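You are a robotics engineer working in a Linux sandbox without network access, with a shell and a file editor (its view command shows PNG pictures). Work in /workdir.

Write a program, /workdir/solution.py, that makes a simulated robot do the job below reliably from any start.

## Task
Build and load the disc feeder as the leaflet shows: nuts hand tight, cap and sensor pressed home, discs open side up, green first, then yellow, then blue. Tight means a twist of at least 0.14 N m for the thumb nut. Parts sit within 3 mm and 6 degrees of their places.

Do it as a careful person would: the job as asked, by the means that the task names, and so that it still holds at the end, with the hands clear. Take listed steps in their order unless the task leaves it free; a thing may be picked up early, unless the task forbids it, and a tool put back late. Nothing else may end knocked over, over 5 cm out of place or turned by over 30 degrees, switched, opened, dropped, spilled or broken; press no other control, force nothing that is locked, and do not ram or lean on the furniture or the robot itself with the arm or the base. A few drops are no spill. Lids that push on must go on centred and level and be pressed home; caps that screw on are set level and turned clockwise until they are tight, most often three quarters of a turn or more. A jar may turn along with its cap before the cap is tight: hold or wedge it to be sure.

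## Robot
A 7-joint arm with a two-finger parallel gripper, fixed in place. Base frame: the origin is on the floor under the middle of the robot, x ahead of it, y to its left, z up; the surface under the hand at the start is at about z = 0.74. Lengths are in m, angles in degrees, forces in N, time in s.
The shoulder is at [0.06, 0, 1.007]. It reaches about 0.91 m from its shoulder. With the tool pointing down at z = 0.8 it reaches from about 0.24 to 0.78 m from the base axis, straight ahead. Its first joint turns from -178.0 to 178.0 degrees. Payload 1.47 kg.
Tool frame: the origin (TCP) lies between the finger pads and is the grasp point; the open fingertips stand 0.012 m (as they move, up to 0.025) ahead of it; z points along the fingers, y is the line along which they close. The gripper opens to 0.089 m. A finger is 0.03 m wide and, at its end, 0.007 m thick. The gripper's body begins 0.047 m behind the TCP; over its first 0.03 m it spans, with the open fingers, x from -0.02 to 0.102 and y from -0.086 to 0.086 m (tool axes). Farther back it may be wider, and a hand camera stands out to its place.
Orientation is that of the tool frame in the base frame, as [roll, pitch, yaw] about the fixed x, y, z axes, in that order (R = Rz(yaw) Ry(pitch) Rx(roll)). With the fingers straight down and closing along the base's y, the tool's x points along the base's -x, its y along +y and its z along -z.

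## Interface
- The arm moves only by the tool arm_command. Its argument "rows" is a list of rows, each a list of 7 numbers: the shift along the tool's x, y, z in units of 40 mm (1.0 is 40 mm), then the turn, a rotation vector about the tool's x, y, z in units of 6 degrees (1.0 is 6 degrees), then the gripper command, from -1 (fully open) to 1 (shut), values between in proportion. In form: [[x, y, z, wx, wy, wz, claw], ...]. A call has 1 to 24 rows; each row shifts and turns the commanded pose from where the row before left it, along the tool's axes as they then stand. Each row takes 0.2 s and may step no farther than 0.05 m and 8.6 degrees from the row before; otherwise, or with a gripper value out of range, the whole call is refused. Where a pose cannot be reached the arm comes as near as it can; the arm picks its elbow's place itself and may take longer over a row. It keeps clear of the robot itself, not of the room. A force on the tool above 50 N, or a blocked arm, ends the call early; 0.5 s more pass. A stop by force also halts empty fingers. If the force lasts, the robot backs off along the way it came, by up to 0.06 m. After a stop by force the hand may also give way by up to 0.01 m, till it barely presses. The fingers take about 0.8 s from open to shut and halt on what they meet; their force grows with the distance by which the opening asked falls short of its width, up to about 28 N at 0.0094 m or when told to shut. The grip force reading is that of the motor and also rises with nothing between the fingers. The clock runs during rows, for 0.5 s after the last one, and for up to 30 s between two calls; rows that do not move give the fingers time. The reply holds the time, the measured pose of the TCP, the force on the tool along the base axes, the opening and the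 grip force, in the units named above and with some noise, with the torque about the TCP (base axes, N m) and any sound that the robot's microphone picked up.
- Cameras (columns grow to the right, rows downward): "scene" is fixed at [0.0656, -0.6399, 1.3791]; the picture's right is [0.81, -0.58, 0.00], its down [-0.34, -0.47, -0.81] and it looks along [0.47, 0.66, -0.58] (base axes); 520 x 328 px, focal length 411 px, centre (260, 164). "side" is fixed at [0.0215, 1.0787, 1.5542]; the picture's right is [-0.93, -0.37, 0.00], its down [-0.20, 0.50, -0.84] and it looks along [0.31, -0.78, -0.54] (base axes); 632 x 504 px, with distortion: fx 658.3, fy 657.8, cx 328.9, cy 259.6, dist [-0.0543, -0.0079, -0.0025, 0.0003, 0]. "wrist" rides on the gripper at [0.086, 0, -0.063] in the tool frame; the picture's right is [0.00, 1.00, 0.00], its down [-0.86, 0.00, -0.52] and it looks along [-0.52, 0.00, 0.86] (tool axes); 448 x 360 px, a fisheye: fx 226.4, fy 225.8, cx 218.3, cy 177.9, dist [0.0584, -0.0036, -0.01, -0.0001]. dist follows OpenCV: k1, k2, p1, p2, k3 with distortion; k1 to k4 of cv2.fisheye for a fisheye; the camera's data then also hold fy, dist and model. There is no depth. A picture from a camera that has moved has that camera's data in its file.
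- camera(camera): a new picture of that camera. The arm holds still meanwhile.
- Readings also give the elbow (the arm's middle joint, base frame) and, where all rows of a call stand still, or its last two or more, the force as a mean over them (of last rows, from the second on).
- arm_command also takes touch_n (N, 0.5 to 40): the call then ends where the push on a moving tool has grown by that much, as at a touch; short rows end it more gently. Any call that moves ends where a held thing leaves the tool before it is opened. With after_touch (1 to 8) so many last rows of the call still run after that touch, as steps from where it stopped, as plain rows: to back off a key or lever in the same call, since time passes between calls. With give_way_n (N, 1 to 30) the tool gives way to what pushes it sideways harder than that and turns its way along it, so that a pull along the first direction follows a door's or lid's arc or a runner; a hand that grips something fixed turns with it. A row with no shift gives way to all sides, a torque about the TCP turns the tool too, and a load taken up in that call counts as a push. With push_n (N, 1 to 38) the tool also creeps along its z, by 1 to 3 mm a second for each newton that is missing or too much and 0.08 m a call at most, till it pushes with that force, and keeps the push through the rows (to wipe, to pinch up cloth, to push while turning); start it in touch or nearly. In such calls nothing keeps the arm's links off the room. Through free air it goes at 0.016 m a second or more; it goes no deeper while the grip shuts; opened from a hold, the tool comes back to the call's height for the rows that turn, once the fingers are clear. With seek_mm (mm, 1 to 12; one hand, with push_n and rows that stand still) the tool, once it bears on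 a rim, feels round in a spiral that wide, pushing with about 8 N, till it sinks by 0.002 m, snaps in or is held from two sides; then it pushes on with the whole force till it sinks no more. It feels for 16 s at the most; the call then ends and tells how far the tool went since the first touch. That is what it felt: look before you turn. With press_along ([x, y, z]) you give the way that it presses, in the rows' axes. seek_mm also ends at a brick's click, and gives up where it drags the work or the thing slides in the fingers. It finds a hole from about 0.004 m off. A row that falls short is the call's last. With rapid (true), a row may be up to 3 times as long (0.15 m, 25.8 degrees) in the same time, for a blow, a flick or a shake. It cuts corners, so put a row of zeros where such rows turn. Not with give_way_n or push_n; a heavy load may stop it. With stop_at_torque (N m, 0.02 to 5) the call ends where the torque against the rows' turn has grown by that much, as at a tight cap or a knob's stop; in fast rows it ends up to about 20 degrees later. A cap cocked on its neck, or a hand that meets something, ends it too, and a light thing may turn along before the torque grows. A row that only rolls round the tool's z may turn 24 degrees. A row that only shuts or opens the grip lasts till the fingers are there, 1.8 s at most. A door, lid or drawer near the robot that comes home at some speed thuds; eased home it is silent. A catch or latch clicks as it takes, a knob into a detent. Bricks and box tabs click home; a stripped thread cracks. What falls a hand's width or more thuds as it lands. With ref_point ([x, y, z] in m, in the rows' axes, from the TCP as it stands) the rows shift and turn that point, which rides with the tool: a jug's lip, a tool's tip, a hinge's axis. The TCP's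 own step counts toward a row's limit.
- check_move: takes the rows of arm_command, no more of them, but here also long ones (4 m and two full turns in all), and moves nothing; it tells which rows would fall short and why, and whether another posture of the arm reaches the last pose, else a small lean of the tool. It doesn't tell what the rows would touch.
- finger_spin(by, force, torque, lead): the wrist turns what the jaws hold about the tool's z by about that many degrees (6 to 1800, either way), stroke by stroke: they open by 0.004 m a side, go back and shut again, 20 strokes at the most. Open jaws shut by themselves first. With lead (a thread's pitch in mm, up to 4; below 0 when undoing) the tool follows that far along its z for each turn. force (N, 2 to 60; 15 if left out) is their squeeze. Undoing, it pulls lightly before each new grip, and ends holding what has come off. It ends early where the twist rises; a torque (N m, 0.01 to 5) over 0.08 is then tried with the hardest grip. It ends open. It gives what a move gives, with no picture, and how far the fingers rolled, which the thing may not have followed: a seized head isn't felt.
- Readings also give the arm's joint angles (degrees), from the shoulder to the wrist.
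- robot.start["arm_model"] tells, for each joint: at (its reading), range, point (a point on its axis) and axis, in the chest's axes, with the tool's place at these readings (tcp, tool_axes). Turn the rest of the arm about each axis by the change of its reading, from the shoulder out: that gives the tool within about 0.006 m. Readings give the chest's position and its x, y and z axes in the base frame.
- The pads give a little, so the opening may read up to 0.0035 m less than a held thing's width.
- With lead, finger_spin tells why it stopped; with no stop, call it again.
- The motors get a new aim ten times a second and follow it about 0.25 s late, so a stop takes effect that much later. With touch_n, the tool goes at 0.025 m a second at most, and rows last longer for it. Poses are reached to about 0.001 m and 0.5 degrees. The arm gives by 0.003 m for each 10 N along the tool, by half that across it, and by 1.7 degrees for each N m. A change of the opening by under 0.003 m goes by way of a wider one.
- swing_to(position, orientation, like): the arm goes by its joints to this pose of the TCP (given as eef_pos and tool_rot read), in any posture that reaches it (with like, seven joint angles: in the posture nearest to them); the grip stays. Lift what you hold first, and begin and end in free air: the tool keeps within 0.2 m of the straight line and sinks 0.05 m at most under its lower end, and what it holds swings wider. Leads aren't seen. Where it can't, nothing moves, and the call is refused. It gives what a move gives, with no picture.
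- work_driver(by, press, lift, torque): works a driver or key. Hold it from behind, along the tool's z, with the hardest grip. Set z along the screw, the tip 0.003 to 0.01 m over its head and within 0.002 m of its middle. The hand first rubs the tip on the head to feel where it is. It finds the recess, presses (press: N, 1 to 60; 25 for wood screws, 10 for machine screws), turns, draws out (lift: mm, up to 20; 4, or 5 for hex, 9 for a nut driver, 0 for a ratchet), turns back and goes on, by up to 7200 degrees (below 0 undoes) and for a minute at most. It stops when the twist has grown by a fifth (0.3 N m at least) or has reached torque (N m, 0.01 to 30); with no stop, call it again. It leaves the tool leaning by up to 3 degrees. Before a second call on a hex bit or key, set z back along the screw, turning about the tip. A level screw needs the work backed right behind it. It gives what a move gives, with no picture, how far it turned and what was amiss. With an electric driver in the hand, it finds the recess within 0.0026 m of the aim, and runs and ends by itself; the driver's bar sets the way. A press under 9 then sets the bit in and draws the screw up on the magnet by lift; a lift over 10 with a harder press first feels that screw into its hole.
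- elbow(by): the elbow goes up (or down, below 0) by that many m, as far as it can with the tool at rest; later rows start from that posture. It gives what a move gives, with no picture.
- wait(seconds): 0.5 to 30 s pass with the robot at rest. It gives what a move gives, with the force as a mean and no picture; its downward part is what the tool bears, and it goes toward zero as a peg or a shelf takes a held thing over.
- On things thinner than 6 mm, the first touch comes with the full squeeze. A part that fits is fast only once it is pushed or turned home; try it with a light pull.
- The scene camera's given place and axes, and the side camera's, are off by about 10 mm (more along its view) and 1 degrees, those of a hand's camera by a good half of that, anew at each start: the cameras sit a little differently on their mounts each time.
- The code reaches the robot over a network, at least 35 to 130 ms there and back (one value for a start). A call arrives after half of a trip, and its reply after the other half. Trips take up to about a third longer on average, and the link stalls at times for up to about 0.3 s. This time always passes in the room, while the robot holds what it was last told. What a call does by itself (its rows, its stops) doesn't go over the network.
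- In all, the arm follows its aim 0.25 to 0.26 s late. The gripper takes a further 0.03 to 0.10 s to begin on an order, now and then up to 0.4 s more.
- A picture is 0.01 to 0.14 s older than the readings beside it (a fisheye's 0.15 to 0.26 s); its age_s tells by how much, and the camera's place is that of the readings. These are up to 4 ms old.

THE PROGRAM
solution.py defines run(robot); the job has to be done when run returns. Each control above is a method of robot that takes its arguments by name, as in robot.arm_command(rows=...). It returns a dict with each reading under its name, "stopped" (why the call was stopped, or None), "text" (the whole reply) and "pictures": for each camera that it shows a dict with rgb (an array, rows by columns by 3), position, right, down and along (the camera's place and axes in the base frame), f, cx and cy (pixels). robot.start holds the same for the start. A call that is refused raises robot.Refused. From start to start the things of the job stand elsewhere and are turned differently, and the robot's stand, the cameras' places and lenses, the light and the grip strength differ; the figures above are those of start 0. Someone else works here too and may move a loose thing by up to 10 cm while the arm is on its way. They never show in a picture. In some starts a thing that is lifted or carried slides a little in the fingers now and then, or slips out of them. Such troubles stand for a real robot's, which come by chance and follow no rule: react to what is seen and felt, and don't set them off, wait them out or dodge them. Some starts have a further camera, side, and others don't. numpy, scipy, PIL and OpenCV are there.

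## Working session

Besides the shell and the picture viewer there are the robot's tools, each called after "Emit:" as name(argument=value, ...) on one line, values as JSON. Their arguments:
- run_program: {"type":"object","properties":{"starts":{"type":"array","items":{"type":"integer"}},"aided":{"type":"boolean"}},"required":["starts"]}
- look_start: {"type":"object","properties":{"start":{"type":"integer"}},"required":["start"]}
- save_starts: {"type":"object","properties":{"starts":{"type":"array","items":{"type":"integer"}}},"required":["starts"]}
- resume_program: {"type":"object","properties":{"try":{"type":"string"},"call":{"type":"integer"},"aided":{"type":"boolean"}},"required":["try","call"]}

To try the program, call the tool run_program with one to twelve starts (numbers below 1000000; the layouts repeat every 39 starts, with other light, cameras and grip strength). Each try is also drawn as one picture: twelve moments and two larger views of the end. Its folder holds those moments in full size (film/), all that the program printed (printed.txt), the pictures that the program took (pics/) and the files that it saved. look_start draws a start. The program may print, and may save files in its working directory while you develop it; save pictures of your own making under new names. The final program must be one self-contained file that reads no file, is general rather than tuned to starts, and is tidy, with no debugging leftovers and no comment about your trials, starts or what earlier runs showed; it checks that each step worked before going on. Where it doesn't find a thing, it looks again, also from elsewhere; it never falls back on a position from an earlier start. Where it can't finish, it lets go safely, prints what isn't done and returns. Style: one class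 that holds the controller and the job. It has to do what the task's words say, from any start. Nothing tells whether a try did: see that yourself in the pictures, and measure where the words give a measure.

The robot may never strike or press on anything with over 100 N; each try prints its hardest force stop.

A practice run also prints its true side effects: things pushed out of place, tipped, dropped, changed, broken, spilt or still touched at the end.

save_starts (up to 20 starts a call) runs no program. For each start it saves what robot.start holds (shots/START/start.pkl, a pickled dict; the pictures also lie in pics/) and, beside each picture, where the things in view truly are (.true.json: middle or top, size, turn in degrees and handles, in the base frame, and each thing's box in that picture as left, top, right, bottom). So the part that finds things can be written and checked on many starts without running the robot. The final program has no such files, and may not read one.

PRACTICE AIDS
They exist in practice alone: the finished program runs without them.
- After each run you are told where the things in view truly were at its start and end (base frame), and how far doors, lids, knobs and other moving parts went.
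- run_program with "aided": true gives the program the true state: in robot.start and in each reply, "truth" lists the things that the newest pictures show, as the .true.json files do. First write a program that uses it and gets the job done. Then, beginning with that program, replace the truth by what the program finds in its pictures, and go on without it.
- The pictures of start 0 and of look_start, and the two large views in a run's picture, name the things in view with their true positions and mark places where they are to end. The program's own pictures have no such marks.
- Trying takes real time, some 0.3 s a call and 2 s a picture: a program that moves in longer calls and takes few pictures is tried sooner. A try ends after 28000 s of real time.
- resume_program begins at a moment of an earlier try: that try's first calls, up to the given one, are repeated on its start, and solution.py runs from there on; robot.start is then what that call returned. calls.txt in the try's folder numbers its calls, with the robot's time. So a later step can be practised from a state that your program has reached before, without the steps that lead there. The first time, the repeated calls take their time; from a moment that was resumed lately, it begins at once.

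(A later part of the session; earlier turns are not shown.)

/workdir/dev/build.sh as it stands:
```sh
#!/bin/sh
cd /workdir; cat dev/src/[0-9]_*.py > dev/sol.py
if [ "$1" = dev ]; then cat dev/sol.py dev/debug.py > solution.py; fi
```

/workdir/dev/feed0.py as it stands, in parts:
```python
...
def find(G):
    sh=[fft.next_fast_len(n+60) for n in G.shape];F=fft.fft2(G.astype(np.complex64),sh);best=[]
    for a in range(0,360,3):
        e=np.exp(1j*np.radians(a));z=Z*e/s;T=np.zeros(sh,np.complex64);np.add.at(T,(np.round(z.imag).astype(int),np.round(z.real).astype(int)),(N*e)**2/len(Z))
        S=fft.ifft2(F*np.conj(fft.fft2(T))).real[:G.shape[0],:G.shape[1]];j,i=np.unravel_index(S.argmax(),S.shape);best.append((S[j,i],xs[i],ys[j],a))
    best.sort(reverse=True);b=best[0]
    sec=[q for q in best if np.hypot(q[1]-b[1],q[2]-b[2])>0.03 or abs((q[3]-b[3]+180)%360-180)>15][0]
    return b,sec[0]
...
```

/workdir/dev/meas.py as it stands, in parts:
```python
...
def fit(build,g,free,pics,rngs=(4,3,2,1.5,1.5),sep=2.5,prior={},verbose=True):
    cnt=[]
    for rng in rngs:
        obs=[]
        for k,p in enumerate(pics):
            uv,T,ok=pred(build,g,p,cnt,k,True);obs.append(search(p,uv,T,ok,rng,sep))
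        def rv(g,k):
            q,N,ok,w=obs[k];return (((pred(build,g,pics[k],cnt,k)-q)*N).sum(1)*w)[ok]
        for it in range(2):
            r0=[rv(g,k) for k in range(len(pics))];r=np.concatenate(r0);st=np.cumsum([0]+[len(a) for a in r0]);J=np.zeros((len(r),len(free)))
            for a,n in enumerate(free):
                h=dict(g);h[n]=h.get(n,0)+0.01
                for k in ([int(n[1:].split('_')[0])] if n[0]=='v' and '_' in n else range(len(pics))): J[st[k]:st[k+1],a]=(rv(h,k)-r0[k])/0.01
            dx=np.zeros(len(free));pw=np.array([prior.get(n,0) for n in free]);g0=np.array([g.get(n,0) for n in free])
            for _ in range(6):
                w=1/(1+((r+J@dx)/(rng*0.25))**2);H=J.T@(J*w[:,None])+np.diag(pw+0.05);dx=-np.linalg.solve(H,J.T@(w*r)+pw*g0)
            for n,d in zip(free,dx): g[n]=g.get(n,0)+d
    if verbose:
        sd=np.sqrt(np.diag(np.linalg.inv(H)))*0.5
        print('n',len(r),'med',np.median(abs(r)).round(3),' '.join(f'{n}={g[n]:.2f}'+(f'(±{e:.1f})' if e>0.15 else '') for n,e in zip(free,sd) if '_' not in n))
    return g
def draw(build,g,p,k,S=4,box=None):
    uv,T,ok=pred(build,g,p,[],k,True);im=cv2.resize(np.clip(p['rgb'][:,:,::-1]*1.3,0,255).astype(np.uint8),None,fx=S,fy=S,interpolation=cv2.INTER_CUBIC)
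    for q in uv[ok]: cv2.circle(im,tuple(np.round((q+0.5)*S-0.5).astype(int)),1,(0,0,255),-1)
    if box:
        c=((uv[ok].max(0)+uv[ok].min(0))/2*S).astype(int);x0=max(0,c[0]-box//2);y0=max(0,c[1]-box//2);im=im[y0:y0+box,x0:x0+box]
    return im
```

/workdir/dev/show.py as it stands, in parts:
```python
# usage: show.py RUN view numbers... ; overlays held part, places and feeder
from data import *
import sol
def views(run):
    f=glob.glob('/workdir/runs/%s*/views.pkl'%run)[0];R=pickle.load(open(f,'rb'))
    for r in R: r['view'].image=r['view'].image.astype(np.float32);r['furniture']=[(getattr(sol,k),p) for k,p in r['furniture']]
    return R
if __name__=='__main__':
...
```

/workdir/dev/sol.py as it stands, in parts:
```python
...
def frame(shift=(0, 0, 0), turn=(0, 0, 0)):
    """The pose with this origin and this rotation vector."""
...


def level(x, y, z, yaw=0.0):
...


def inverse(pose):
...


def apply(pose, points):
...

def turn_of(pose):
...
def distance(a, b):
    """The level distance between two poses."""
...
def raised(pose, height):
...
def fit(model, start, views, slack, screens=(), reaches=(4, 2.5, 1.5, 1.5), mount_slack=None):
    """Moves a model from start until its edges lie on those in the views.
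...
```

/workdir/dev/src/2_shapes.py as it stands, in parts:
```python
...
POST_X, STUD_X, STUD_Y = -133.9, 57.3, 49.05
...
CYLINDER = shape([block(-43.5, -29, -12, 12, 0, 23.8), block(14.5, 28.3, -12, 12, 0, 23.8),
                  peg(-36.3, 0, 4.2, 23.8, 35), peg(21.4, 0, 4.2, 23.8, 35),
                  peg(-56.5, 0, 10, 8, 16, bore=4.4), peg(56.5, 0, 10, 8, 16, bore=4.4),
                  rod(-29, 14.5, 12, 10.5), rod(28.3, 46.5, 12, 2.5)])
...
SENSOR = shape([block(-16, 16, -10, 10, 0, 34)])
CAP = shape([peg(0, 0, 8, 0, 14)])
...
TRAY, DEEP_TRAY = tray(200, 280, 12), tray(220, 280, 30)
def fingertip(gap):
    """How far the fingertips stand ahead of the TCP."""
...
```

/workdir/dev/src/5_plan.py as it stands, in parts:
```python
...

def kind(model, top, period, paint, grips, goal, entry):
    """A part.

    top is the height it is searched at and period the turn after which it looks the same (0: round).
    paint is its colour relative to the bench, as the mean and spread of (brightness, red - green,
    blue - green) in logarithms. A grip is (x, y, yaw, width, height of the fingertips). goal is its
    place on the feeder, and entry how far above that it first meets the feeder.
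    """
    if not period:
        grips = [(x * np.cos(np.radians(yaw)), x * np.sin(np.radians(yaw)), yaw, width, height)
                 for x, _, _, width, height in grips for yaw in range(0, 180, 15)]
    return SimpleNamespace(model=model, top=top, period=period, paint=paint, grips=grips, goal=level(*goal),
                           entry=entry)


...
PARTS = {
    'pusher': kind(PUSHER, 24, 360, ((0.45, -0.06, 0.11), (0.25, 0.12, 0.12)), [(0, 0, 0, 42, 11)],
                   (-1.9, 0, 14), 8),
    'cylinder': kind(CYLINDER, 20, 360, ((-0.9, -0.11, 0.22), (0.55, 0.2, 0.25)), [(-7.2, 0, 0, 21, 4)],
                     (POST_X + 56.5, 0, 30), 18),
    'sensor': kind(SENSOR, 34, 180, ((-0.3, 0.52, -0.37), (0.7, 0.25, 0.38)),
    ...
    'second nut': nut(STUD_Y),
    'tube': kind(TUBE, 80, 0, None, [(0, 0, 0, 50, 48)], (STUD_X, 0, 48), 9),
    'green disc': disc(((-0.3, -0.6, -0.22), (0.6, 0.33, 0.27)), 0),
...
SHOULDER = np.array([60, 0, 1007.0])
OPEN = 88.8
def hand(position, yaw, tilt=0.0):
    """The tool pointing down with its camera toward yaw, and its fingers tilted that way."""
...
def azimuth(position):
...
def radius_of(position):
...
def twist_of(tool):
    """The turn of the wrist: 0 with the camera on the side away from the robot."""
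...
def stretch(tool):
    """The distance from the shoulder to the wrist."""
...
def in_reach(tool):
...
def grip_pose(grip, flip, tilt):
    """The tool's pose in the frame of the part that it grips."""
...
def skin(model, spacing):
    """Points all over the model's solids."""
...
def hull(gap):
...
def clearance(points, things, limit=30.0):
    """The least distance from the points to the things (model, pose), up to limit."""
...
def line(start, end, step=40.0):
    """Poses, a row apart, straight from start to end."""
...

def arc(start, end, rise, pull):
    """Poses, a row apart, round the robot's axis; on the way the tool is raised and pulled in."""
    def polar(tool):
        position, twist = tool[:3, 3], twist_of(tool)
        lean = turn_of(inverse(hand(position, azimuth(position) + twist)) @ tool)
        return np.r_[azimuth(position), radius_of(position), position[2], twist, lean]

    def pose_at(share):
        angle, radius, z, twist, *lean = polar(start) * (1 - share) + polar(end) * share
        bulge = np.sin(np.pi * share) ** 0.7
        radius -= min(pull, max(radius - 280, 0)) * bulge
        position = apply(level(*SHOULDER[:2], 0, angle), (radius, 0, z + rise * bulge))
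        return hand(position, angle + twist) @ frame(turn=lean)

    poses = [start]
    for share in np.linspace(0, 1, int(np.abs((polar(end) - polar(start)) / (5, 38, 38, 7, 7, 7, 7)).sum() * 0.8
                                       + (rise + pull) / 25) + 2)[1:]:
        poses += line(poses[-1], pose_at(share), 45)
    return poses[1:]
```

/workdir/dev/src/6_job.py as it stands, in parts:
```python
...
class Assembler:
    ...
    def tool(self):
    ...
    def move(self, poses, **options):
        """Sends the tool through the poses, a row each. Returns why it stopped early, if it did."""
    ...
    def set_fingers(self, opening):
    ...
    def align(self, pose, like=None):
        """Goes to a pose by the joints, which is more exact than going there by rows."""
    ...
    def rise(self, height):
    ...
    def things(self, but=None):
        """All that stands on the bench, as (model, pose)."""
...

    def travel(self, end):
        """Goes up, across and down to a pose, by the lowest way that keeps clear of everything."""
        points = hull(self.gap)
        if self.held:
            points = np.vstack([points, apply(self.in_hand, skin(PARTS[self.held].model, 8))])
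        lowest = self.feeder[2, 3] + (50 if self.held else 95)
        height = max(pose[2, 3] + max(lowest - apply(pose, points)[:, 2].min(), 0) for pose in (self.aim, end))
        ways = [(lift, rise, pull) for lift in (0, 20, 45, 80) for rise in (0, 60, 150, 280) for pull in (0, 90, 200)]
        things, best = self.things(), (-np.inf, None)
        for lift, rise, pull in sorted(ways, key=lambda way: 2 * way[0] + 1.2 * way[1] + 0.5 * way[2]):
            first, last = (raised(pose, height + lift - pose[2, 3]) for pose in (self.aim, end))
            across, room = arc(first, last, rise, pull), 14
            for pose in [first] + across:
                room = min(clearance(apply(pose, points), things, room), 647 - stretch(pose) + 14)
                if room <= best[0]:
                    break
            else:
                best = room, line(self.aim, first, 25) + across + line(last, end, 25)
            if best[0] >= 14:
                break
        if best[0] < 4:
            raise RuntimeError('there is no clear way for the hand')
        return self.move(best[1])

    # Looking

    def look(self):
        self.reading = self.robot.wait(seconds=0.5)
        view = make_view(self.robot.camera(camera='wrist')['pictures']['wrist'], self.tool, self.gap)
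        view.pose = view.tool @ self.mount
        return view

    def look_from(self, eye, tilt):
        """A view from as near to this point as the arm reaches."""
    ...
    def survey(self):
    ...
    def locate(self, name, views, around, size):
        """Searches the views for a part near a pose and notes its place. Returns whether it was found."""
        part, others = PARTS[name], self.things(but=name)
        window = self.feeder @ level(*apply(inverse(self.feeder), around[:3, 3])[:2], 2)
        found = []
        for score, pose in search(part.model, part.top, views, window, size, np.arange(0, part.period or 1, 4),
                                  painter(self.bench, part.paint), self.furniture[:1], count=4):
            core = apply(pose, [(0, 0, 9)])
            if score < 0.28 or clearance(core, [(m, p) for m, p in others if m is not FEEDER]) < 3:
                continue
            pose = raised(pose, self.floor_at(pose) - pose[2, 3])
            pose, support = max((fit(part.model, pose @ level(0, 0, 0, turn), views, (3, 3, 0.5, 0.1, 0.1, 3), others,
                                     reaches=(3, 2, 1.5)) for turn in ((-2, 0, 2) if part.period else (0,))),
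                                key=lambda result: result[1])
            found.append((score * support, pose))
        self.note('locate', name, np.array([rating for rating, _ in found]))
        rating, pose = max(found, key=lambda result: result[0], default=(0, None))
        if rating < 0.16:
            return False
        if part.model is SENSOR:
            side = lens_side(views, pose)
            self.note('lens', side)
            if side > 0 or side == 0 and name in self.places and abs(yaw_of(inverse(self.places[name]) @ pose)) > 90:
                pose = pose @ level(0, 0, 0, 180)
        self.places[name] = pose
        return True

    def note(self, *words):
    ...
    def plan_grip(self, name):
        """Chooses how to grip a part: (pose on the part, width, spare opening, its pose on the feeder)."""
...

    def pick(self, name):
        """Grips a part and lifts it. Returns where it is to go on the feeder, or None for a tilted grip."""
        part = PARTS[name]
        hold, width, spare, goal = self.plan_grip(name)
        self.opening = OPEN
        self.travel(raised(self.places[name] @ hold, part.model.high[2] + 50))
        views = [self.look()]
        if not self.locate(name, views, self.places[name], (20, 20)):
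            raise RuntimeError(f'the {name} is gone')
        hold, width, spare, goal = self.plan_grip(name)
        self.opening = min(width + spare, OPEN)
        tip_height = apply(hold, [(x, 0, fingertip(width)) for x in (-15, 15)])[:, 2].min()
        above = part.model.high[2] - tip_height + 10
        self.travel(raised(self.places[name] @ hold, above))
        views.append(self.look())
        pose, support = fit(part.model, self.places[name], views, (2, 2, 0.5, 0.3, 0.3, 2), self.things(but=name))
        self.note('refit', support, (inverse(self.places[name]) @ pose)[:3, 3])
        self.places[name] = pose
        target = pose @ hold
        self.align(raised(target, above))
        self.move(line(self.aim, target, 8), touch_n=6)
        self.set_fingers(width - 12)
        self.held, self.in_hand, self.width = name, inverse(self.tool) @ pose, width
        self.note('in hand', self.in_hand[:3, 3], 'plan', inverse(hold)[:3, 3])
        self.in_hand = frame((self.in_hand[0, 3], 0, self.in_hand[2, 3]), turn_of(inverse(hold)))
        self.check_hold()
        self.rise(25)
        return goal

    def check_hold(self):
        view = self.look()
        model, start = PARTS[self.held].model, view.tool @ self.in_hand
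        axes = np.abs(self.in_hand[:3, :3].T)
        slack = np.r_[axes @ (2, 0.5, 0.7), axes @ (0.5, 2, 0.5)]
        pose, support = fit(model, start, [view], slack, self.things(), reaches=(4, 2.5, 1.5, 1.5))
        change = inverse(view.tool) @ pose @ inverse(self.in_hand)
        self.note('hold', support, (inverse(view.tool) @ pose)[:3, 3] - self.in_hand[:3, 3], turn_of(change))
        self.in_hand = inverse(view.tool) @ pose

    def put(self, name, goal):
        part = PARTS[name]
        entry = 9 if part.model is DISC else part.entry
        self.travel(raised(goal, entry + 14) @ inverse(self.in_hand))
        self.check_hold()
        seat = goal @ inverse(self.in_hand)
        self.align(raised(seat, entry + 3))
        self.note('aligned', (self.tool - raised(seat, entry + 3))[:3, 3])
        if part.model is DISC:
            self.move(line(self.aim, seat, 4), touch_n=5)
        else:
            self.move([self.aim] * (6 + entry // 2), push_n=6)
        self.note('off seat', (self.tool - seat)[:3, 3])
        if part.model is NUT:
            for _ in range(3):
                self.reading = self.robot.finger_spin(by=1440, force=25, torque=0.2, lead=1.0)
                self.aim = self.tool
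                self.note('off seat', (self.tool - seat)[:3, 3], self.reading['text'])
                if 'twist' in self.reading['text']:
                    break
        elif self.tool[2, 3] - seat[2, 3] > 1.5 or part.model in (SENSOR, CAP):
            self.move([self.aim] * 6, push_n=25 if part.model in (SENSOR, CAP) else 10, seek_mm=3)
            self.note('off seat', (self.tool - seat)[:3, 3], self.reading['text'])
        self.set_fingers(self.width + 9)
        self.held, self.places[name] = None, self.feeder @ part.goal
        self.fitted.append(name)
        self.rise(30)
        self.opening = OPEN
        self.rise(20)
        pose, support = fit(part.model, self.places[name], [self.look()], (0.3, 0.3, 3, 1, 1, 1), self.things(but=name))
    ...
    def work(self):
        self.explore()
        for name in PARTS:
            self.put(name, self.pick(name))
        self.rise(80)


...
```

View /workdir/tmp/a.png

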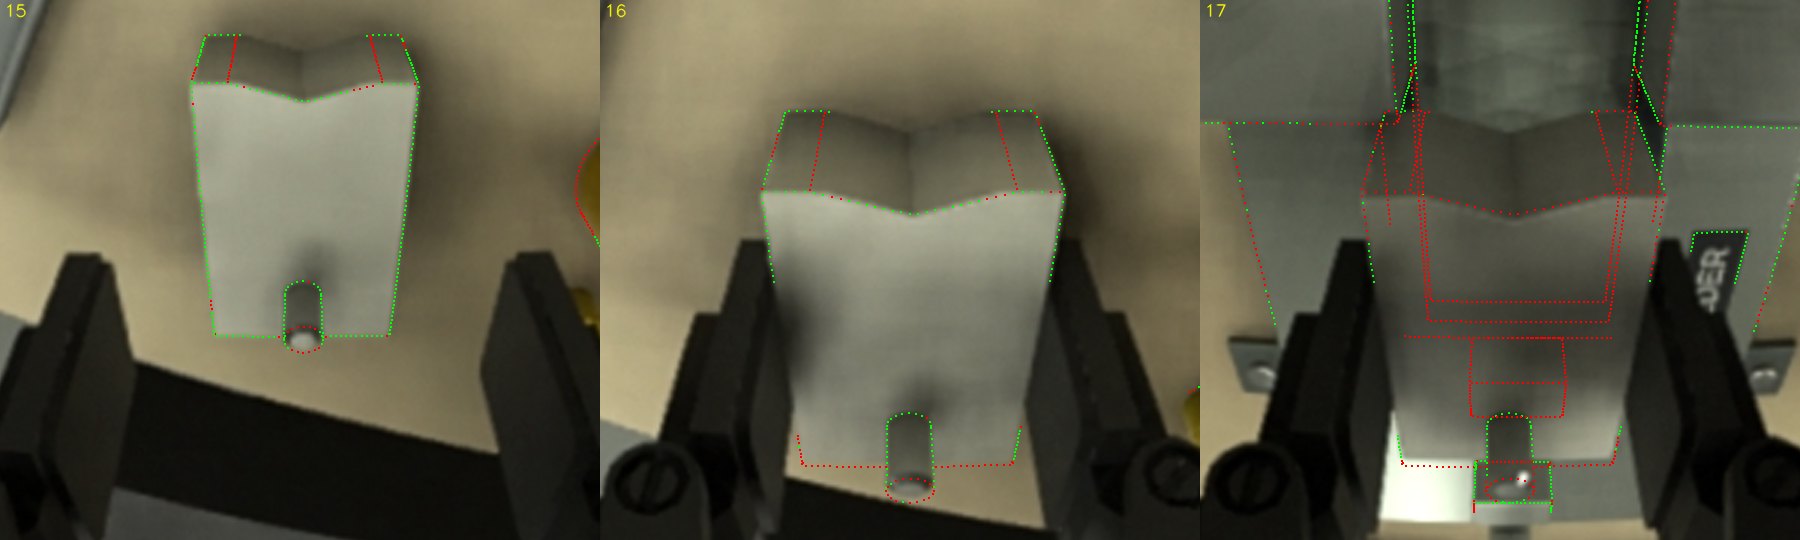

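```bash
cd /workdir && python3 - <<'E'
p='dev/src/5_plan.py';s=open(p).read()
s=s.replace("(-1.9, 0, 14), 8)","(-1.9, 0, 14), 27)")
s=s.replace("def kind(model, top, period, paint, grips, goal, entry):","def kind(model, top, period, paint, grips, goal, entry, least=0.22):")
s=s.replace("                           entry=entry)","                           entry=entry, least=least)")
s=s.replace("(POST_X + 56.5, 0, 30), 18)","(POST_X + 56.5, 0, 30), 18, least=0.12)").replace("(STUD_X, 0, 48), 9)","(STUD_X, 0, 48), 9, least=0.17)").replace("(-1.9, 0, 14), 27)","(-1.9, 0, 14), 27, least=0.28)")
open(p,'w').write(s)
p='dev/src/6_job.py';s=open(p).read()
s=s.replace("if rating < 0.16:","if rating < part.least:")
a=s.index("    def pick(self, name):");b=s.index("    def check_hold(self):")
s=s[:a]+'''    def find(self, name):
        """Searches for a part that isn't where it was: first near there, then all over the bench."""
        self.opening = OPEN
        if name in self.places:
            last = self.places[name]
            middle = last[:3, 3]
            around = level(*middle[:2], self.feeder[2, 3], azimuth(middle))
            views = []
            for x, y in ((0, 0), (-40, 120), (-40, -120)):
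                views.append(self.look_from(apply(around, (x, y, 300)), 25))
                if len(views) != 2 and self.locate(name, views, last, (140, 140)):
                    return
        if not self.locate(name, self.survey(), self.feeder @ level(0, 30, 0), (560, 360)):
            raise RuntimeError(f'the {name} was not found')

    def pick(self, name):
        """Grips a part and lifts it. Returns where it is to go on the feeder, or None for a tilted grip."""
        part = PARTS[name]
        hold, width, spare, goal = self.plan_grip(name)
        hover = self.places[name] @ hold
        if part.model is SENSOR and goal is not None:
            sides = [self.places[name] @ grip_pose(part.grips[1], flip, 0) for flip in (0, 180)]
            hover = min(sides, key=lambda pose: abs(twist_of(pose)))
        self.opening = OPEN
        self.travel(raised(hover, part.model.high[2] + 50))
        views = [self.look()]
        if not self.locate(name, views, self.places[name], (16, 16)):
            raise LookupError(f'the {name} has moved')
        hold, width, spare, goal = self.plan_grip(name)
        self.opening = min(width + spare, OPEN)
        tip_height = apply(hold, [(x, 0, fingertip(width)) for x in (-15, 15)])[:, 2].min()
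        above = part.model.high[2] - tip_height + 10
        self.travel(raised(self.places[name] @ hold, above), lowest=0)
        views.append(self.look())
        pose, support = fit(part.model, self.places[name], views, (2, 2, 0.5, 0.3, 0.3, 2), self.things(but=name))
        latest = fit(part.model, pose, views[1:], np.full(6, 0.01), self.things(but=name), reaches=(1.5,))[1]
        self.note('refit', support, latest, (inverse(self.places[name]) @ pose)[:3, 3])
        if latest < 0.25:
            raise LookupError(f'the {name} has moved')
        self.places[name] = pose
        target = pose @ hold
        self.align(raised(target, above))
        self.move(line(self.aim, target, 8), touch_n=6)
        self.set_fingers(width - 12)
        self.held, self.in_hand, self.width = name, inverse(self.tool) @ pose, width
        self.note('in hand', self.in_hand[:3, 3], 'plan', inverse(hold)[:3, 3])
        self.in_hand = frame((self.in_hand[0, 3], 0, self.in_hand[2, 3]), turn_of(inverse(hold)))
        self.check_hold()
        self.rise(25)
        return goal

    def park(self, name):
        """Sets the held part down on a tray, where the hand can grip it upright."""
        part, hold, options = PARTS[name], inverse(self.in_hand), []
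        points = np.vstack([apply(hold, hull(self.width + 10)), skin(part.model, 8)])
        outward = twist_of(hold) + azimuth(hold[:3, 3])
        for tray_pose in [pose for model, pose in self.furniture if model is TRAY]:
            others = [(model, pose) for model, pose in self.things() if pose is not tray_pose]
            margin = np.hypot(*part.model.high[:2]) + 25
            for x in np.linspace(margin - 100, 100 - margin, 3):
                for y in np.linspace(margin - 140, 140 - margin, 7):
                    spot = apply(tray_pose, (x, y, 4))
                    for twist in (0, -40, 40):
                        place = level(*spot, azimuth(spot) + twist - outward)
                        if 280 < radius_of(spot) < 660 and in_reach(place @ hold):
                            room = clearance(apply(place, points), others, 45)
                            options.append((room - distance(place, self.aim) / 40 - abs(twist) / 20, room, place))
        _, room, place = max(options, key=lambda option: option[0], default=(0, 0, None))
        if room < 5:
            raise RuntimeError(f'there is no room to set the {name} down')
        self.travel(raised(place, 25) @ hold)
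        self.check_hold()
        self.move(line(self.aim, raised(place, -4) @ inverse(self.in_hand), 4), touch_n=3)
        self.places[name] = raised(self.tool @ self.in_hand, place[2, 3] - (self.tool @ self.in_hand)[2, 3])
        self.set_fingers(self.width + 14)
        self.held = None
        self.rise(part.model.high[2] + 15)

'''+s[b:]
s=s.replace('''    def travel(self, end):''','''    def travel(self, end, lowest=None):''').replace("lowest = self.feeder[2, 3] + (50 if self.held else 95)","lowest = self.feeder[2, 3] + ((50 if self.held else 95) if lowest is None else lowest)")
s=s.replace('''            self.put(name, self.pick(name))
''','''            for _ in range(6):
                try:
                    goal = self.pick(name)
                    if goal is None:
                        self.park(name)
                    else:
                        self.put(name, goal)
                        break
                except LookupError as trouble:
                    self.note(trouble)
                    self.find(name)
''')
s=s.replace(", self.reading['text'])",", self.reading['text'].split('chest')[0][-90:], self.reading['tool_rot'])")
s=s.replace("self.note('off seat', (self.tool - seat)[:3, 3], self.reading['text'].split('chest')[0][-90:], self.reading['tool_rot'])\n                if 'twist'","self.note('off seat', (self.tool - seat)[:3, 3], self.reading['text'].split('chest axes')[1][50:])\n                if 'twist'")
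open(p,'w').write(s)
E
dev/build.sh dev
```

```text
(no output)
```

Emit:
run_program(starts=[0])

```text
start 0: the program ran to its end; ended at 826 s after 304 calls; force stops 0; side effects: none; picture: runs/012_start0/film.png
truly, at the start (base frame, m): pusher block middle [0.323, 0.208, 0.759], turned 25.0 degrees; air cylinder middle [0.463, 0.369, 0.761], turned 82.0 degrees; magazine bridge middle [0.309, 0.017, 0.748], turned -19.0 degrees; magazine tube middle [0.409, -0.274, 0.784], turned 112.0 degrees; test disc middle [0.605, 0.03, 0.752], turned -84.0 degrees; test disc middle [0.357, 0.125, 0.752], turned 89.0 degrees; test disc middle [0.599, 0.109, 0.752], turned -145.0 degrees; light sensor middle [0.435, -0.197, 0.761], turned -83.0 degrees; thumb nut middle [0.708, -0.183, 0.746], turned 17.0 degrees; thumb nut middle [0.271, -0.2, 0.746], turned -77.0 degrees; pivot cap middle [0.31, 0.116, 0.748], turned -128.0 degrees; leaflet middle [0.768, 0.163, 0.873], turned -96.0 degrees; kitting tray middle [0.448, 0.365, 0.746], turned -95.0 degrees; kitting tray middle [0.448, -0.22, 0.746], turned -90.0 degrees
truly, at the end (base frame, m): pusher block middle [0.474, 0.067, 0.773], turned -90.0 degrees; air cylinder middle [0.473, 0.142, 0.787], turned -90.0 degrees; magazine bridge middle [0.473, 0.008, 0.789], turned -90.0 degrees; magazine tube middle [0.474, 0.008, 0.827], turned 157.0 degrees; test disc middle [0.473, 0.007, 0.766], turned 155.0 degrees; test disc middle [0.474, 0.008, 0.79], turned 56.0 degrees; test disc middle [0.474, 0.007, 0.814], turned 122.0 degrees; light sensor middle [0.519, -0.06, 0.771], turned -90.0 degrees; thumb nut middle [0.522, 0.008, 0.803], turned 16.0 degrees; thumb nut middle [0.424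, 0.008, 0.803], turned -66.0 degrees; pivot cap middle [0.352, 0.189, 0.748], turned 65.0 degrees; kitting tray middle [0.448, -0.22, 0.746], turned -90.0 degrees; leaflet middle [0.768, 0.163, 0.873], turned -96.0 degrees
```

```bash
cd /workdir; grep -v "travel\|rise<\|view \|set_fingers<put\|align<\|refit" runs/012_start0/log.txt | sed -n '/locate tube/,$p' | cut -c1-230 | grep -v "^joint\|^elbow\|^chest" | head -130
```

```text
  # locate tube [0.28 0.06 0.06]
  # locate pusher [0.55]
53 pick<work 5 {'touch_n': 6} [323.3 208.4 775. ] F [ 0.  -1.2  0. ] gap 63.8 
54 set_fingers<pick 3  [322.8 207.6 775.4] F [-0.8 -0.8 -0.1] gap 41.5 
  # in hand [ 0.45 -0.11 34.84] plan [ 0.   -0.   34.92]
  # hold 0.54 [-0.13  0.   -0.2 ] [ 0.09 -0.73 -0.14]
  # hold 0.30 [-0.08 -0.09  1.65] [-0.03 -1.7  -0.24]
  # aligned [-0.27  0.2  -0.1 ]
62 put<work 19 {'push_n': 6} [473.6  68.2 794.2] F [-0.9  1.2  5. ] gap 41.5 
  # off seat [ 0.63 -0.9   3.9 ]
63 put<work 6 {'push_n': 10, 'seek_mm': 3} [474.   66.3 793.1] F [-0.2 -1.2  0.6] gap 41.5 STOP stopped in row 6: it sank and bears again, or is held from two sides; the commanded pose is now the measured one
  # off seat [ 1.03 -2.8   2.8 ] ol's z of: [80.0, -280.0]
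the tool went since the first touch: [0.0003, -0.0017, -0.0009]
 [179.8, -1.2, -90.1]
  # placed pusher 0.71 [ 0.54  0.19 -0.61]
  # locate cylinder [0.2]
77 pick<work 6 {'touch_n': 6} [461.6 361.  772.5] F [ 0.1  0.1 -0.1] gap 43.0 
78 set_fingers<pick 3  [461.5 361.2 772.9] F [-0.7  0.3  1.4] gap 20.8 
  # in hand [ 7.37  0.21 29.91] plan [ 7.2  -0.   29.18]
  # hold 0.34 [0.37 0.36 0.16] [-0.19  0.55 -0.01]
  # hold 0.23 [ 0.43 -0.85  0.33] [-0.04  0.66  0.08]
  # aligned [-0.11  0.44  0.15]
87 put<work 15 {'push_n': 6} [472.8 150.4 802.6] F [ 0.3 -2.2  5. ] gap 20.5 
  # off seat [0.39 0.04 2.05]
88 put<work 6 {'push_n': 10, 'seek_mm': 3} [473.5 150.5 801.5] F [ 0.7 -1.3  0.5] gap 20.5 STOP stopped in row 6: it sank and bears again, or is held from two sides; the commanded pose is now the measured one
  # off seat [1.09 0.14 0.95] ool's z of: [70.0, -290.0]
the tool went since the first touch: [0.0005, 0.0002, -0.0011]
 [-179.9, 0.6, -89.5]
  # placed cylinder 0.55 [-0.26  0.04 -1.61]
  # locate sensor [0.54]
  # lens -1
103 pick<work 4 {'touch_n': 6} [ 434.6 -196.2  782.1] F [-0.1 -0.4  0.6] gap 41.8 
104 set_fingers<pick 3  [ 434.6 -196.2  782.2] F [ 0.7  0.3 -0.8] gap 19.9 
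  # in hand [-0.73  0.47 38.3 ] plan [ 0.   -0.   38.19]
  # hold 0.76 [0.03 0.02 0.  ] [0.01 0.58 0.  ]
  # hold 0.89 [-0.01 -0.12  0.03] [-0.    0.08 -0.05]
  # aligned [ 0.06 -0.07 -0.09]
112 put<work 10 {'push_n': 6} [519.  -58.9 792. ] F [-2.6 -1.5  6.9] gap 19.9  heard: snap
  # off seat [-0.24 -0.37 -0.49]
113 put<work 6 {'push_n': 25, 'seek_mm': 3} [519.3 -59.3 791.1] F [ 4.3 -1.   5.4] gap 20.7 
  # off seat [ 0.06 -0.77 -1.39]  tool's z of: [320.0, -80.0]
the tool went since the first touch: [0.0, -0.0002, -0.0011]
 [-179.7, 1.3, 91.9]
  # placed sensor 0.83 [ 0.02 -0.07  0.13]
  # locate bridge [0.6]
126 pick<work 3 {'touch_n': 6} [309.4  17.3 764.7] F [ 0.1 -0.2  1.1] gap 80.0 
127 set_fingers<pick 3  [308.6  17.1 764.3] F [-1.  -0.7  0.8] gap 58.3 
  # in hand [ 0.36  0.02 24.23] plan [ 0.   -0.   24.58]
  # hold 0.67 [-0.49  0.03  0.07] [-0.07 -0.27 -0.07]
  # hold 0.78 [0.02 0.   0.06] [0.08 0.07 0.  ]
  # aligned [-0.42  0.02  0.03]
135 put<work 18 {'push_n': 6} [473.7   8.3 805.4] F [-2.9  0.7  4.7] gap 58.3 
  # off seat [ 0.68  0.12 -0.07]
  # placed bridge 0.81 [ 0.02  0.64 -0.23]
  # locate cap [0.37]
148 pick<work 3 {'touch_n': 6} [305.6 114.3 767.9] F [ 0.1 -0.1  0.7] gap 37.5 
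149 set_fingers<pick 3  [305.7 114.3 768. ] F [0.6 0.3 0.2] gap 16.0 
  # in hand [ 5.23  0.46 28.18] plan [ 6.   -0.   28.19]
  # hold 0.28 [0.36 0.63 0.02] [ 0.11 -0.35 -0.  ]
  # hold 0.00 [0. 0. 0.] [ 0. -0.  0.]
  # aligned [0.38 0.19 0.01]
157 put<work 11 {'push_n': 6} [474.1 205.  820.6] F [-1.6 -1.5  5.4] gap 3.6 
  # off seat [ 0.38 -0.11  6.51]
158 put<work 6 {'push_n': 25, 'seek_mm': 3} [470.2 198.9 820.7] F [ 2.6 -0.4  7.5] gap 3.6 
  # off seat [-3.52 -6.21  6.61]  tool's z of: [60.0, -300.0]
the tool went since the first touch: [-0.0039, -0.0064, 0.0]
 [-179.5, -0.2, -91.0]
  # placed cap 0.16 [-0.01 -0.    0.6 ]
  # locate first nut [0.44]
172 pick<work 3 {'touch_n': 6} [ 271.8 -199.2  767.7] F [1.  0.4 0.2] gap 43.9 
173 set_fingers<pick 3  [ 271.7 -198.8  767.7] F [ 1.2  0.7 -0.4] gap 21.3 
  # in hand [-0.13  0.67 27.99] plan [-0.   -0.   27.66]
  # hold 0.62 [-0.32 -0.06  0.13] [0.31 1.17 0.  ]
  # hold 0.79 [-0.48  0.09  0.43] [-0.31 -0.05  0.01]
  # aligned [-0.13 -0.29  0.48]
181 put<work 10 {'push_n': 6} [424.8   8.2 830.9] F [-2.1 -0.2  4.6] gap 21.3 
  # off seat [-0.63  0.01  5.28]
182 put<work<run  {'by': 1440, 'force': 25, 'torque': 0.2, 'lead': 1.0} [424.7   7.9 828.6] F [0.1 0.2 0.1] gap 32.0 
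  # off seat [-0.73 -0.29  2.98] 0]]
fingers rolled: 1050.0
strokes: 7
183 put<work<run  {'by': 1440, 'force': 25, 'torque': 0.2, 'lead': 1.0} [424.8   7.7 826. ] F [0.4 0.4 0.2] gap 32.0 
  # off seat [-0.63 -0.49  0.38] 0]]
fingers rolled: 900.0
strokes: 6
184 put<work<run  {'by': 1440, 'force': 25, 'torque': 0.2, 'lead': 1.0} [424.4   7.6 825.2] F [-0.6 -0.6  0. ] gap 32.0 STOP the twist at the wrist rose to the torque asked for
  # off seat [-1.03 -0.59 -0.42] 0]]
fingers rolled: 209.0
strokes: 4
stopped: the twist at the wrist rose to the torque asked for
  # placed first nut 0.83 [ 0.08  0.09 -0.96]
  # locate second nut [0.5]
198 pick<work 3 {'touch_n': 6} [ 707.4 -182.5  766.8] F [-0.3  0.1 -0.8] gap 43.9 
199 set_fingers<pick 3  [ 707.4 -182.5  766.9] F [-0.1  0.2 -0.5] gap 21.8 
  # in hand [ 0.72  0.05 27.47] plan [ 0.   -0.   27.66]
  # hold 0.73 [-0.61  0.07  0.16] [0.12 0.82 0.  ]
  # hold 0.89 [-0.5   0.02  0.32] [-0.01 -0.38 -0.  ]
  # aligned [ 0.46 -0.29  0.13]
207 put<work 10 {'push_n': 6} [521.8   8.4 829.9] F [-3.6  1.5  4.7] gap 21.8 
  # off seat [-0.84  0.11  4.83]
208 put<work<run  {'by': 1440, 'force': 25, 'torque': 0.2, 'lead': 1.0} [522.2   8.  827.1] F [-0.7 -0.1  0.4] gap 33.4 
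  # off seat [-0.44 -0.29  2.03] 0]]
fingers rolled: 1060.0
strokes: 7
209 put<work<run  {'by': 1440, 'force': 25, 'torque': 0.2, 'lead': 1.0} [522.4   8.2 825.5] F [ 0.4 -0.4  0.9] gap 32.2 
  # off seat [-0.24 -0.09  0.43] 0]]
fingers rolled: 900.0
strokes: 6
210 put<work<run  {'by': 1440, 'force': 25, 'torque': 0.2, 'lead': 1.0} [522.1   7.9 824.8] F [0.  0.3 0.6] gap 32.2 STOP the twist at the wrist rose to the torque asked for
  # off seat [-0.54 -0.39 -0.27] 0]]
fingers rolled: 208.0
strokes: 4
stopped: the twist at the wrist rose to the torque asked for
  # placed second nut 0.82 [-0.16 -0.02 -0.52]
  # locate tube [0.43]
223 pick<work 6 {'touch_n': 6} [ 409.  -273.6  814.8] F [-1.   0.  -0.4] gap 72.4 
224 set_fingers<pick 3  [ 409.5 -274.   815.1] F [0.6 0.3 0.2] gap 50.1 
  # in hand [ 0.11  0.06 71.15] plan [-0.   -0.   70.91]
  # hold 0.51 [ 0.   -0.33  0.34] [ 0.26  0.37 -0.  ]
  # hold 0.49 [-0.59  0.43 -0.35] [-0.38 -0.58 -0.  ]
  # aligned [ 0.21 -0.04  0.35]
232 put<work 10 {'push_n': 6} [474.2   8.1 857.9] F [-0.4  0.7  5.8] gap 50.1 
  # off seat [ 1.01 -0.04 -1.35]
  # placed tube 0.64 [ 0.    0.16 -1.54]
  # locate green disc [0.38]
245 pick<work 3 {'touch_n': 6} [604.7  30.4 774.5] F [0.4 0.3 0.3] gap 62.0 
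246 set_fingers<pick 3  [604.8  30.2 774.5] F [0.4 0.6 0.5] gap 39.9 
  # in hand [-0.12 -0.05 35.34] plan [ 0.   -0.   35.13]
  # hold 0.57 [-1.52  0.1   0.9 ] [-0.02 -1.09  0.  ]
  # hold 0.53 [ 0.48  0.03 -0.53] [-0.52  0.1  -0.01]
```

```bash
cd /workdir && sed -n '/^149 /,/^157 /p' runs/012_start0/log.txt | cut -c1-260; sed -n '/^246 /,$p' runs/012_start0/log.txt | grep "heard\|STOP\|placed\|off seat\|cpu" | cut -c1-200; sed -n '150,156p' runs/012_start0/calls.txt; grep -c . runs/012_start0/calls.txt; grep "view" runs/012_start0/log.txt | tr -d '\n' | sed 's/  view //g;s/check_hold/H /g;s/pick/p /g;s/put/P /g;s/look_from/L /g'; python3 dev/show.py 012_start0 17 21 22 31 32 33 37 38 48
```

```text
149 set_fingers<pick 3  [305.7 114.3 768. ] F [0.6 0.3 0.2] gap 16.0 
  # in hand [ 5.23  0.46 28.18] plan [ 6.   -0.   28.19]
  view 36 check_hold
  # hold 0.28 [0.36 0.63 0.02] [ 0.11 -0.35 -0.  ]
152 rise<pick 3  [305.8 113.8 793.1] F [0.5 0.3 0.5] gap 16.0 
153 travel<put 23  [436.4 183.9 857.1] F [-0.5  0.  -0.9] gap 3.4 STOP stopped in row 20: the held thing left the tool; the commanded pose is now the measured one
  view 37 check_hold
  # hold 0.00 [0. 0. 0.] [ 0. -0.  0.]
156 align<put<work   [474.1 205.3 827.1] F [ 0.2  0.1 -0.1] gap 3.4 
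  # aligned [0.38 0.19 0.01]
157 put<work 11 {'push_n': 6} [474.1 205.  820.6] F [-1.6 -1.5  5.4] gap 3.6 
  # off seat [-0.64 -0.02 -0.83]
  # placed green disc 0.14 [ 0.   -0.06  2.52]
  # off seat [-0.78 -0.2   0.14]
  # placed yellow disc 0.40 [ 0.01  0.06 -2.99]
  # off seat [ 0.53 -0.33  0.61]
  # placed blue disc 0.40 [ 0.27  0.09 -3.26]
cpu 52.60
150 298.3 s wait
151 298.4 s camera
152 299.7 s arm_command
153 304.2 s arm_command
154 305.3 s wait
155 305.4 s camera
156 306.8 s swing_to
304
0 L 1 L 2 L 3 L 4 L 5 L 6 L 7 L 8 L 9 L 10 explore11 explore12 explore13 explore14 p 15 p 16 H 17 H 18 P 19 p 20 p 21 H 22 H 23 P 24 p 25 p 26 H 27 H 28 P 29 p 30 p 31 H 32 H 33 P 34 p 35 p 36 H 37 H 38 P 39 p 40 p 41 H 42 H 43 P 44 p 45 p 46 H 47 H 48 P 49 p 50 p 51 H 52 H 53 P 54 p 55 p 56 H 57 H 58 P 59 p 60 p 61 H 62 H 63 P 64 p 65 p 66 H 67 H 68 P 
```

View /workdir/tmp/a.png

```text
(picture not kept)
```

```bash
cd /workdir
python3 - <<'E'
p='dev/src/5_plan.py';s=open(p).read()
a=s.index("def arc(start, end, rise, pull):")
s=s[:a]+'''def arc(start, end, pull):
    """Poses close together that lead round the robot's axis, pulled in on the way."""
    def polar(tool):
        position, twist = tool[:3, 3], twist_of(tool)
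        lean = turn_of(inverse(hand(position, azimuth(position) + twist)) @ tool)
        return np.r_[azimuth(position), radius_of(position), twist, lean]

    first, last, poses = polar(start), polar(end), []
    count = int(np.abs((last - first) / (1, 10, 3, 3, 3, 3)).max() + abs(pull) / 4) + 2
    for share in np.linspace(0, 1, count):
        angle, radius, twist, *lean = first + (last - first) * share
        position = apply(level(*SHOULDER[:2], 0, angle), (radius - pull * np.sin(np.pi * share), 0, 0))
        poses.append(hand(position, angle + twist) @ frame(turn=lean))
    return poses


def thin_out(poses, step):
    """Fewer poses along the same way, a row apart."""
    kept = [poses[0]]
    for pose, following in zip(poses[1:], poses[2:] + [None]):
        if following is None or len(line(kept[-1], following, step)) > 1:
            kept += line(kept[-1], pose, step)
    return kept[1:]


def skyline(things, floor, margin):
    """A function that gives the greatest height within the margin round each point."""
    cell, heights = 4, np.full((600, 600), floor, np.float32)
    for model, pose in things:
        points = apply(pose, skin(model, 3.5))
        np.maximum.at(heights, tuple(np.clip(points[:, :2] / cell + 300, 0, 599).astype(int).T), points[:, 2])
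    heights = cv2.dilate(heights, cv2.getStructuringElement(cv2.MORPH_ELLIPSE, (2 * (margin // cell) + 1,) * 2))
    return lambda points: heights[tuple(np.clip(points[:, :2] / cell + 300, 0, 599).astype(int).T)]

'''
s=s.replace("(STUD_X, 0, 48), 9,","(STUD_X, 0, 47), 10,")
open(p,'w').write(s)
p='dev/src/6_job.py';s=open(p).read()
a=s.index("    def travel(self, end");b=s.index("    # Looking")
s=s[:a]+'''    def travel(self, end, lowest=95):
        """Goes to a pose over and round everything. What it holds it carries low, lest it fall far."""
        points = hull(self.gap)
        if self.held:
            points, lowest = np.vstack([points, apply(self.in_hand, skin(PARTS[self.held].model, 6))]), 0
        floor, best = self.feeder[2, 3], (np.inf, None)
        top_near = skyline(self.things(), floor + lowest, 16)
        for pull in (0, 50, -50, 100, -100, 170, 250):
            way = arc(self.aim, end, pull)
            heights = np.array([(top_near(spots) - spots[:, 2]).max() + 10
                                for spots in (apply(pose, points) for pose in way)])
            along = np.cumsum([0] + [distance(a, b) + 2 for a, b in zip(way, way[1:])])
            if not self.held:
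                heights = np.maximum(heights, np.interp(along, along[[0, -1]], [self.aim[2, 3], end[2, 3]]))
            heights[[0, -1]] = np.maximum(heights[[0, -1]], [self.aim[2, 3], end[2, 3]])
            heights = (heights - 1.5 * np.abs(along[:, None] - along)).max(1)
            way = [raised(pose, height) for pose, height in zip(way, heights)]
            cost = np.sum(np.diff(along) * (1 + (heights[1:] - floor) / 40)) + np.abs(np.diff(heights)).sum()
            if cost < best[0] and all(stretch(pose) < 647 and radius_of(pose[:3, 3]) > 175 for pose in way):
                best = cost, way
        if best[1] is None:
            raise RuntimeError('there is no clear way for the hand')
        step = 28 if self.held else 42
        way = line(self.aim, best[1][0], step) + thin_out(best[1], step) + line(best[1][-1], end, 15)
        if self.move(way):
            raise LookupError(self.reading['stopped'])

'''+s[b:]
a=s.index("    def check_hold(self):");b=s.index("    def put(self")
s=s[:a]+'''    def check_hold(self):
        """Measures how the held part lies in the fingers now."""
        view, others = self.look(), self.things()
        if abs(self.gap - self.width) > 4:
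            raise LookupError(f'the {self.held} is not in the fingers')
        model, axes = PARTS[self.held].model, np.abs(self.in_hand[:3, :3].T)
        rolls = model is CYLINDER
        results = [fit(model, view.tool @ self.in_hand, [view], np.r_[axes @ (0.7, 0.4, 0.5), 0.4, 0.4, 0.4], others,
                       reaches=(3, 1.5, 1.5))]
        pads = frame((0, 0, fingertip(self.width) - 7))
        slack = np.r_[axes @ (3, 0.4, 3), axes @ (6 if rolls else 0.5, 5, 0.5)]
        for x in (-4, 0, 4):
            for z in (0, 4, 8):
                for pitch in (-9, 0, 9):
                    for roll in (-10, 0, 10) if rolls else (0,):
                        start = view.tool @ pads @ frame((x, 0, z), (roll, pitch, 0)) @ inverse(pads) @ self.in_hand
                        results.append(fit(model, start, [view], slack, others, reaches=(7, 4, 2.5, 1.5)))
        loose = max(results[1:], key=lambda result: result[1])
        pose, support = loose if loose[1] > results[0][1] + 0.08 else results[0]
        for p, q in (results[0], loose):
            self.note('hold', q, (inverse(view.tool) @ p)[:3, 3] - self.in_hand[:3, 3], turn_of(inverse(view.tool) @ p @ inverse(self.in_hand)), '<' if p is pose else '')
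        self.in_hand = inverse(view.tool) @ pose

'''+s[b:]
s=s.replace('''        self.check_hold()
        self.rise(25)
        return goal''','''        self.look()
        if self.rise(8):
            raise LookupError(self.reading['stopped'])
        return goal''')
s=s.replace("raised(goal, entry + 14)","raised(goal, entry + 16)")
s=s.replace('''                    self.note(trouble)
''','''                    self.note(trouble)
                    if self.held:
                        self.places[name] = self.tool @ self.in_hand
                    self.held = None
''')
s=s.replace('''            raise RuntimeError(f'the {name} was not found')''','''            self.note(f'the {name} was not found')
            return True''').replace('''                    self.find(name)
''','''                    if self.find(name):
                        del self.places[name]
                        break
''')
s=s.replace("if 'twist' in self.reading['text']:","if self.reading['stopped']:").replace(", self.reading['text'].split('chest axes')[1][50:])",")").replace(", self.reading['text'].split('chest')[0][-90:], self.reading['tool_rot'])",", self.reading['tool_rot'], self.reading.get('heard'))")
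s=s.replace("self.move([self.aim] * (6 + entry // 2), push_n=6)","self.move([self.aim] * (6 + entry // 2), push_n=6, press_along=(-self.aim[2, :3]).tolist())")
s=s.replace("else 10, seek_mm=3)","else 10, seek_mm=3,\n                      press_along=(-self.aim[2, :3]).tolist())").replace("> 1.5 or part.model in (SENSOR, CAP):","> 1.5 or part.model in (SENSOR, CAP) and 'snap' not in self.reading['text']:")
open(p,'w').write(s)
E
dev/build.sh dev; cat > dev/sum.sh <<'E'
#!/bin/sh
# short account of runs: sum.sh 013
for d in /workdir/runs/$1*; do echo "== $(basename $d) $(tail -1 $d/log.txt)"; grep "STOP\|REFUSED\|Error\|moved\|not found\|not in the\|heard: [^s]" $d/log.txt | grep -v "rose to the torque\|it sank and bears" | sed 's/; the commanded.*//;s/ F \[[^]]*\]//' | cut -c1-170; done
E
chmod +x dev/sum.sh
```

```text
(no output)
```

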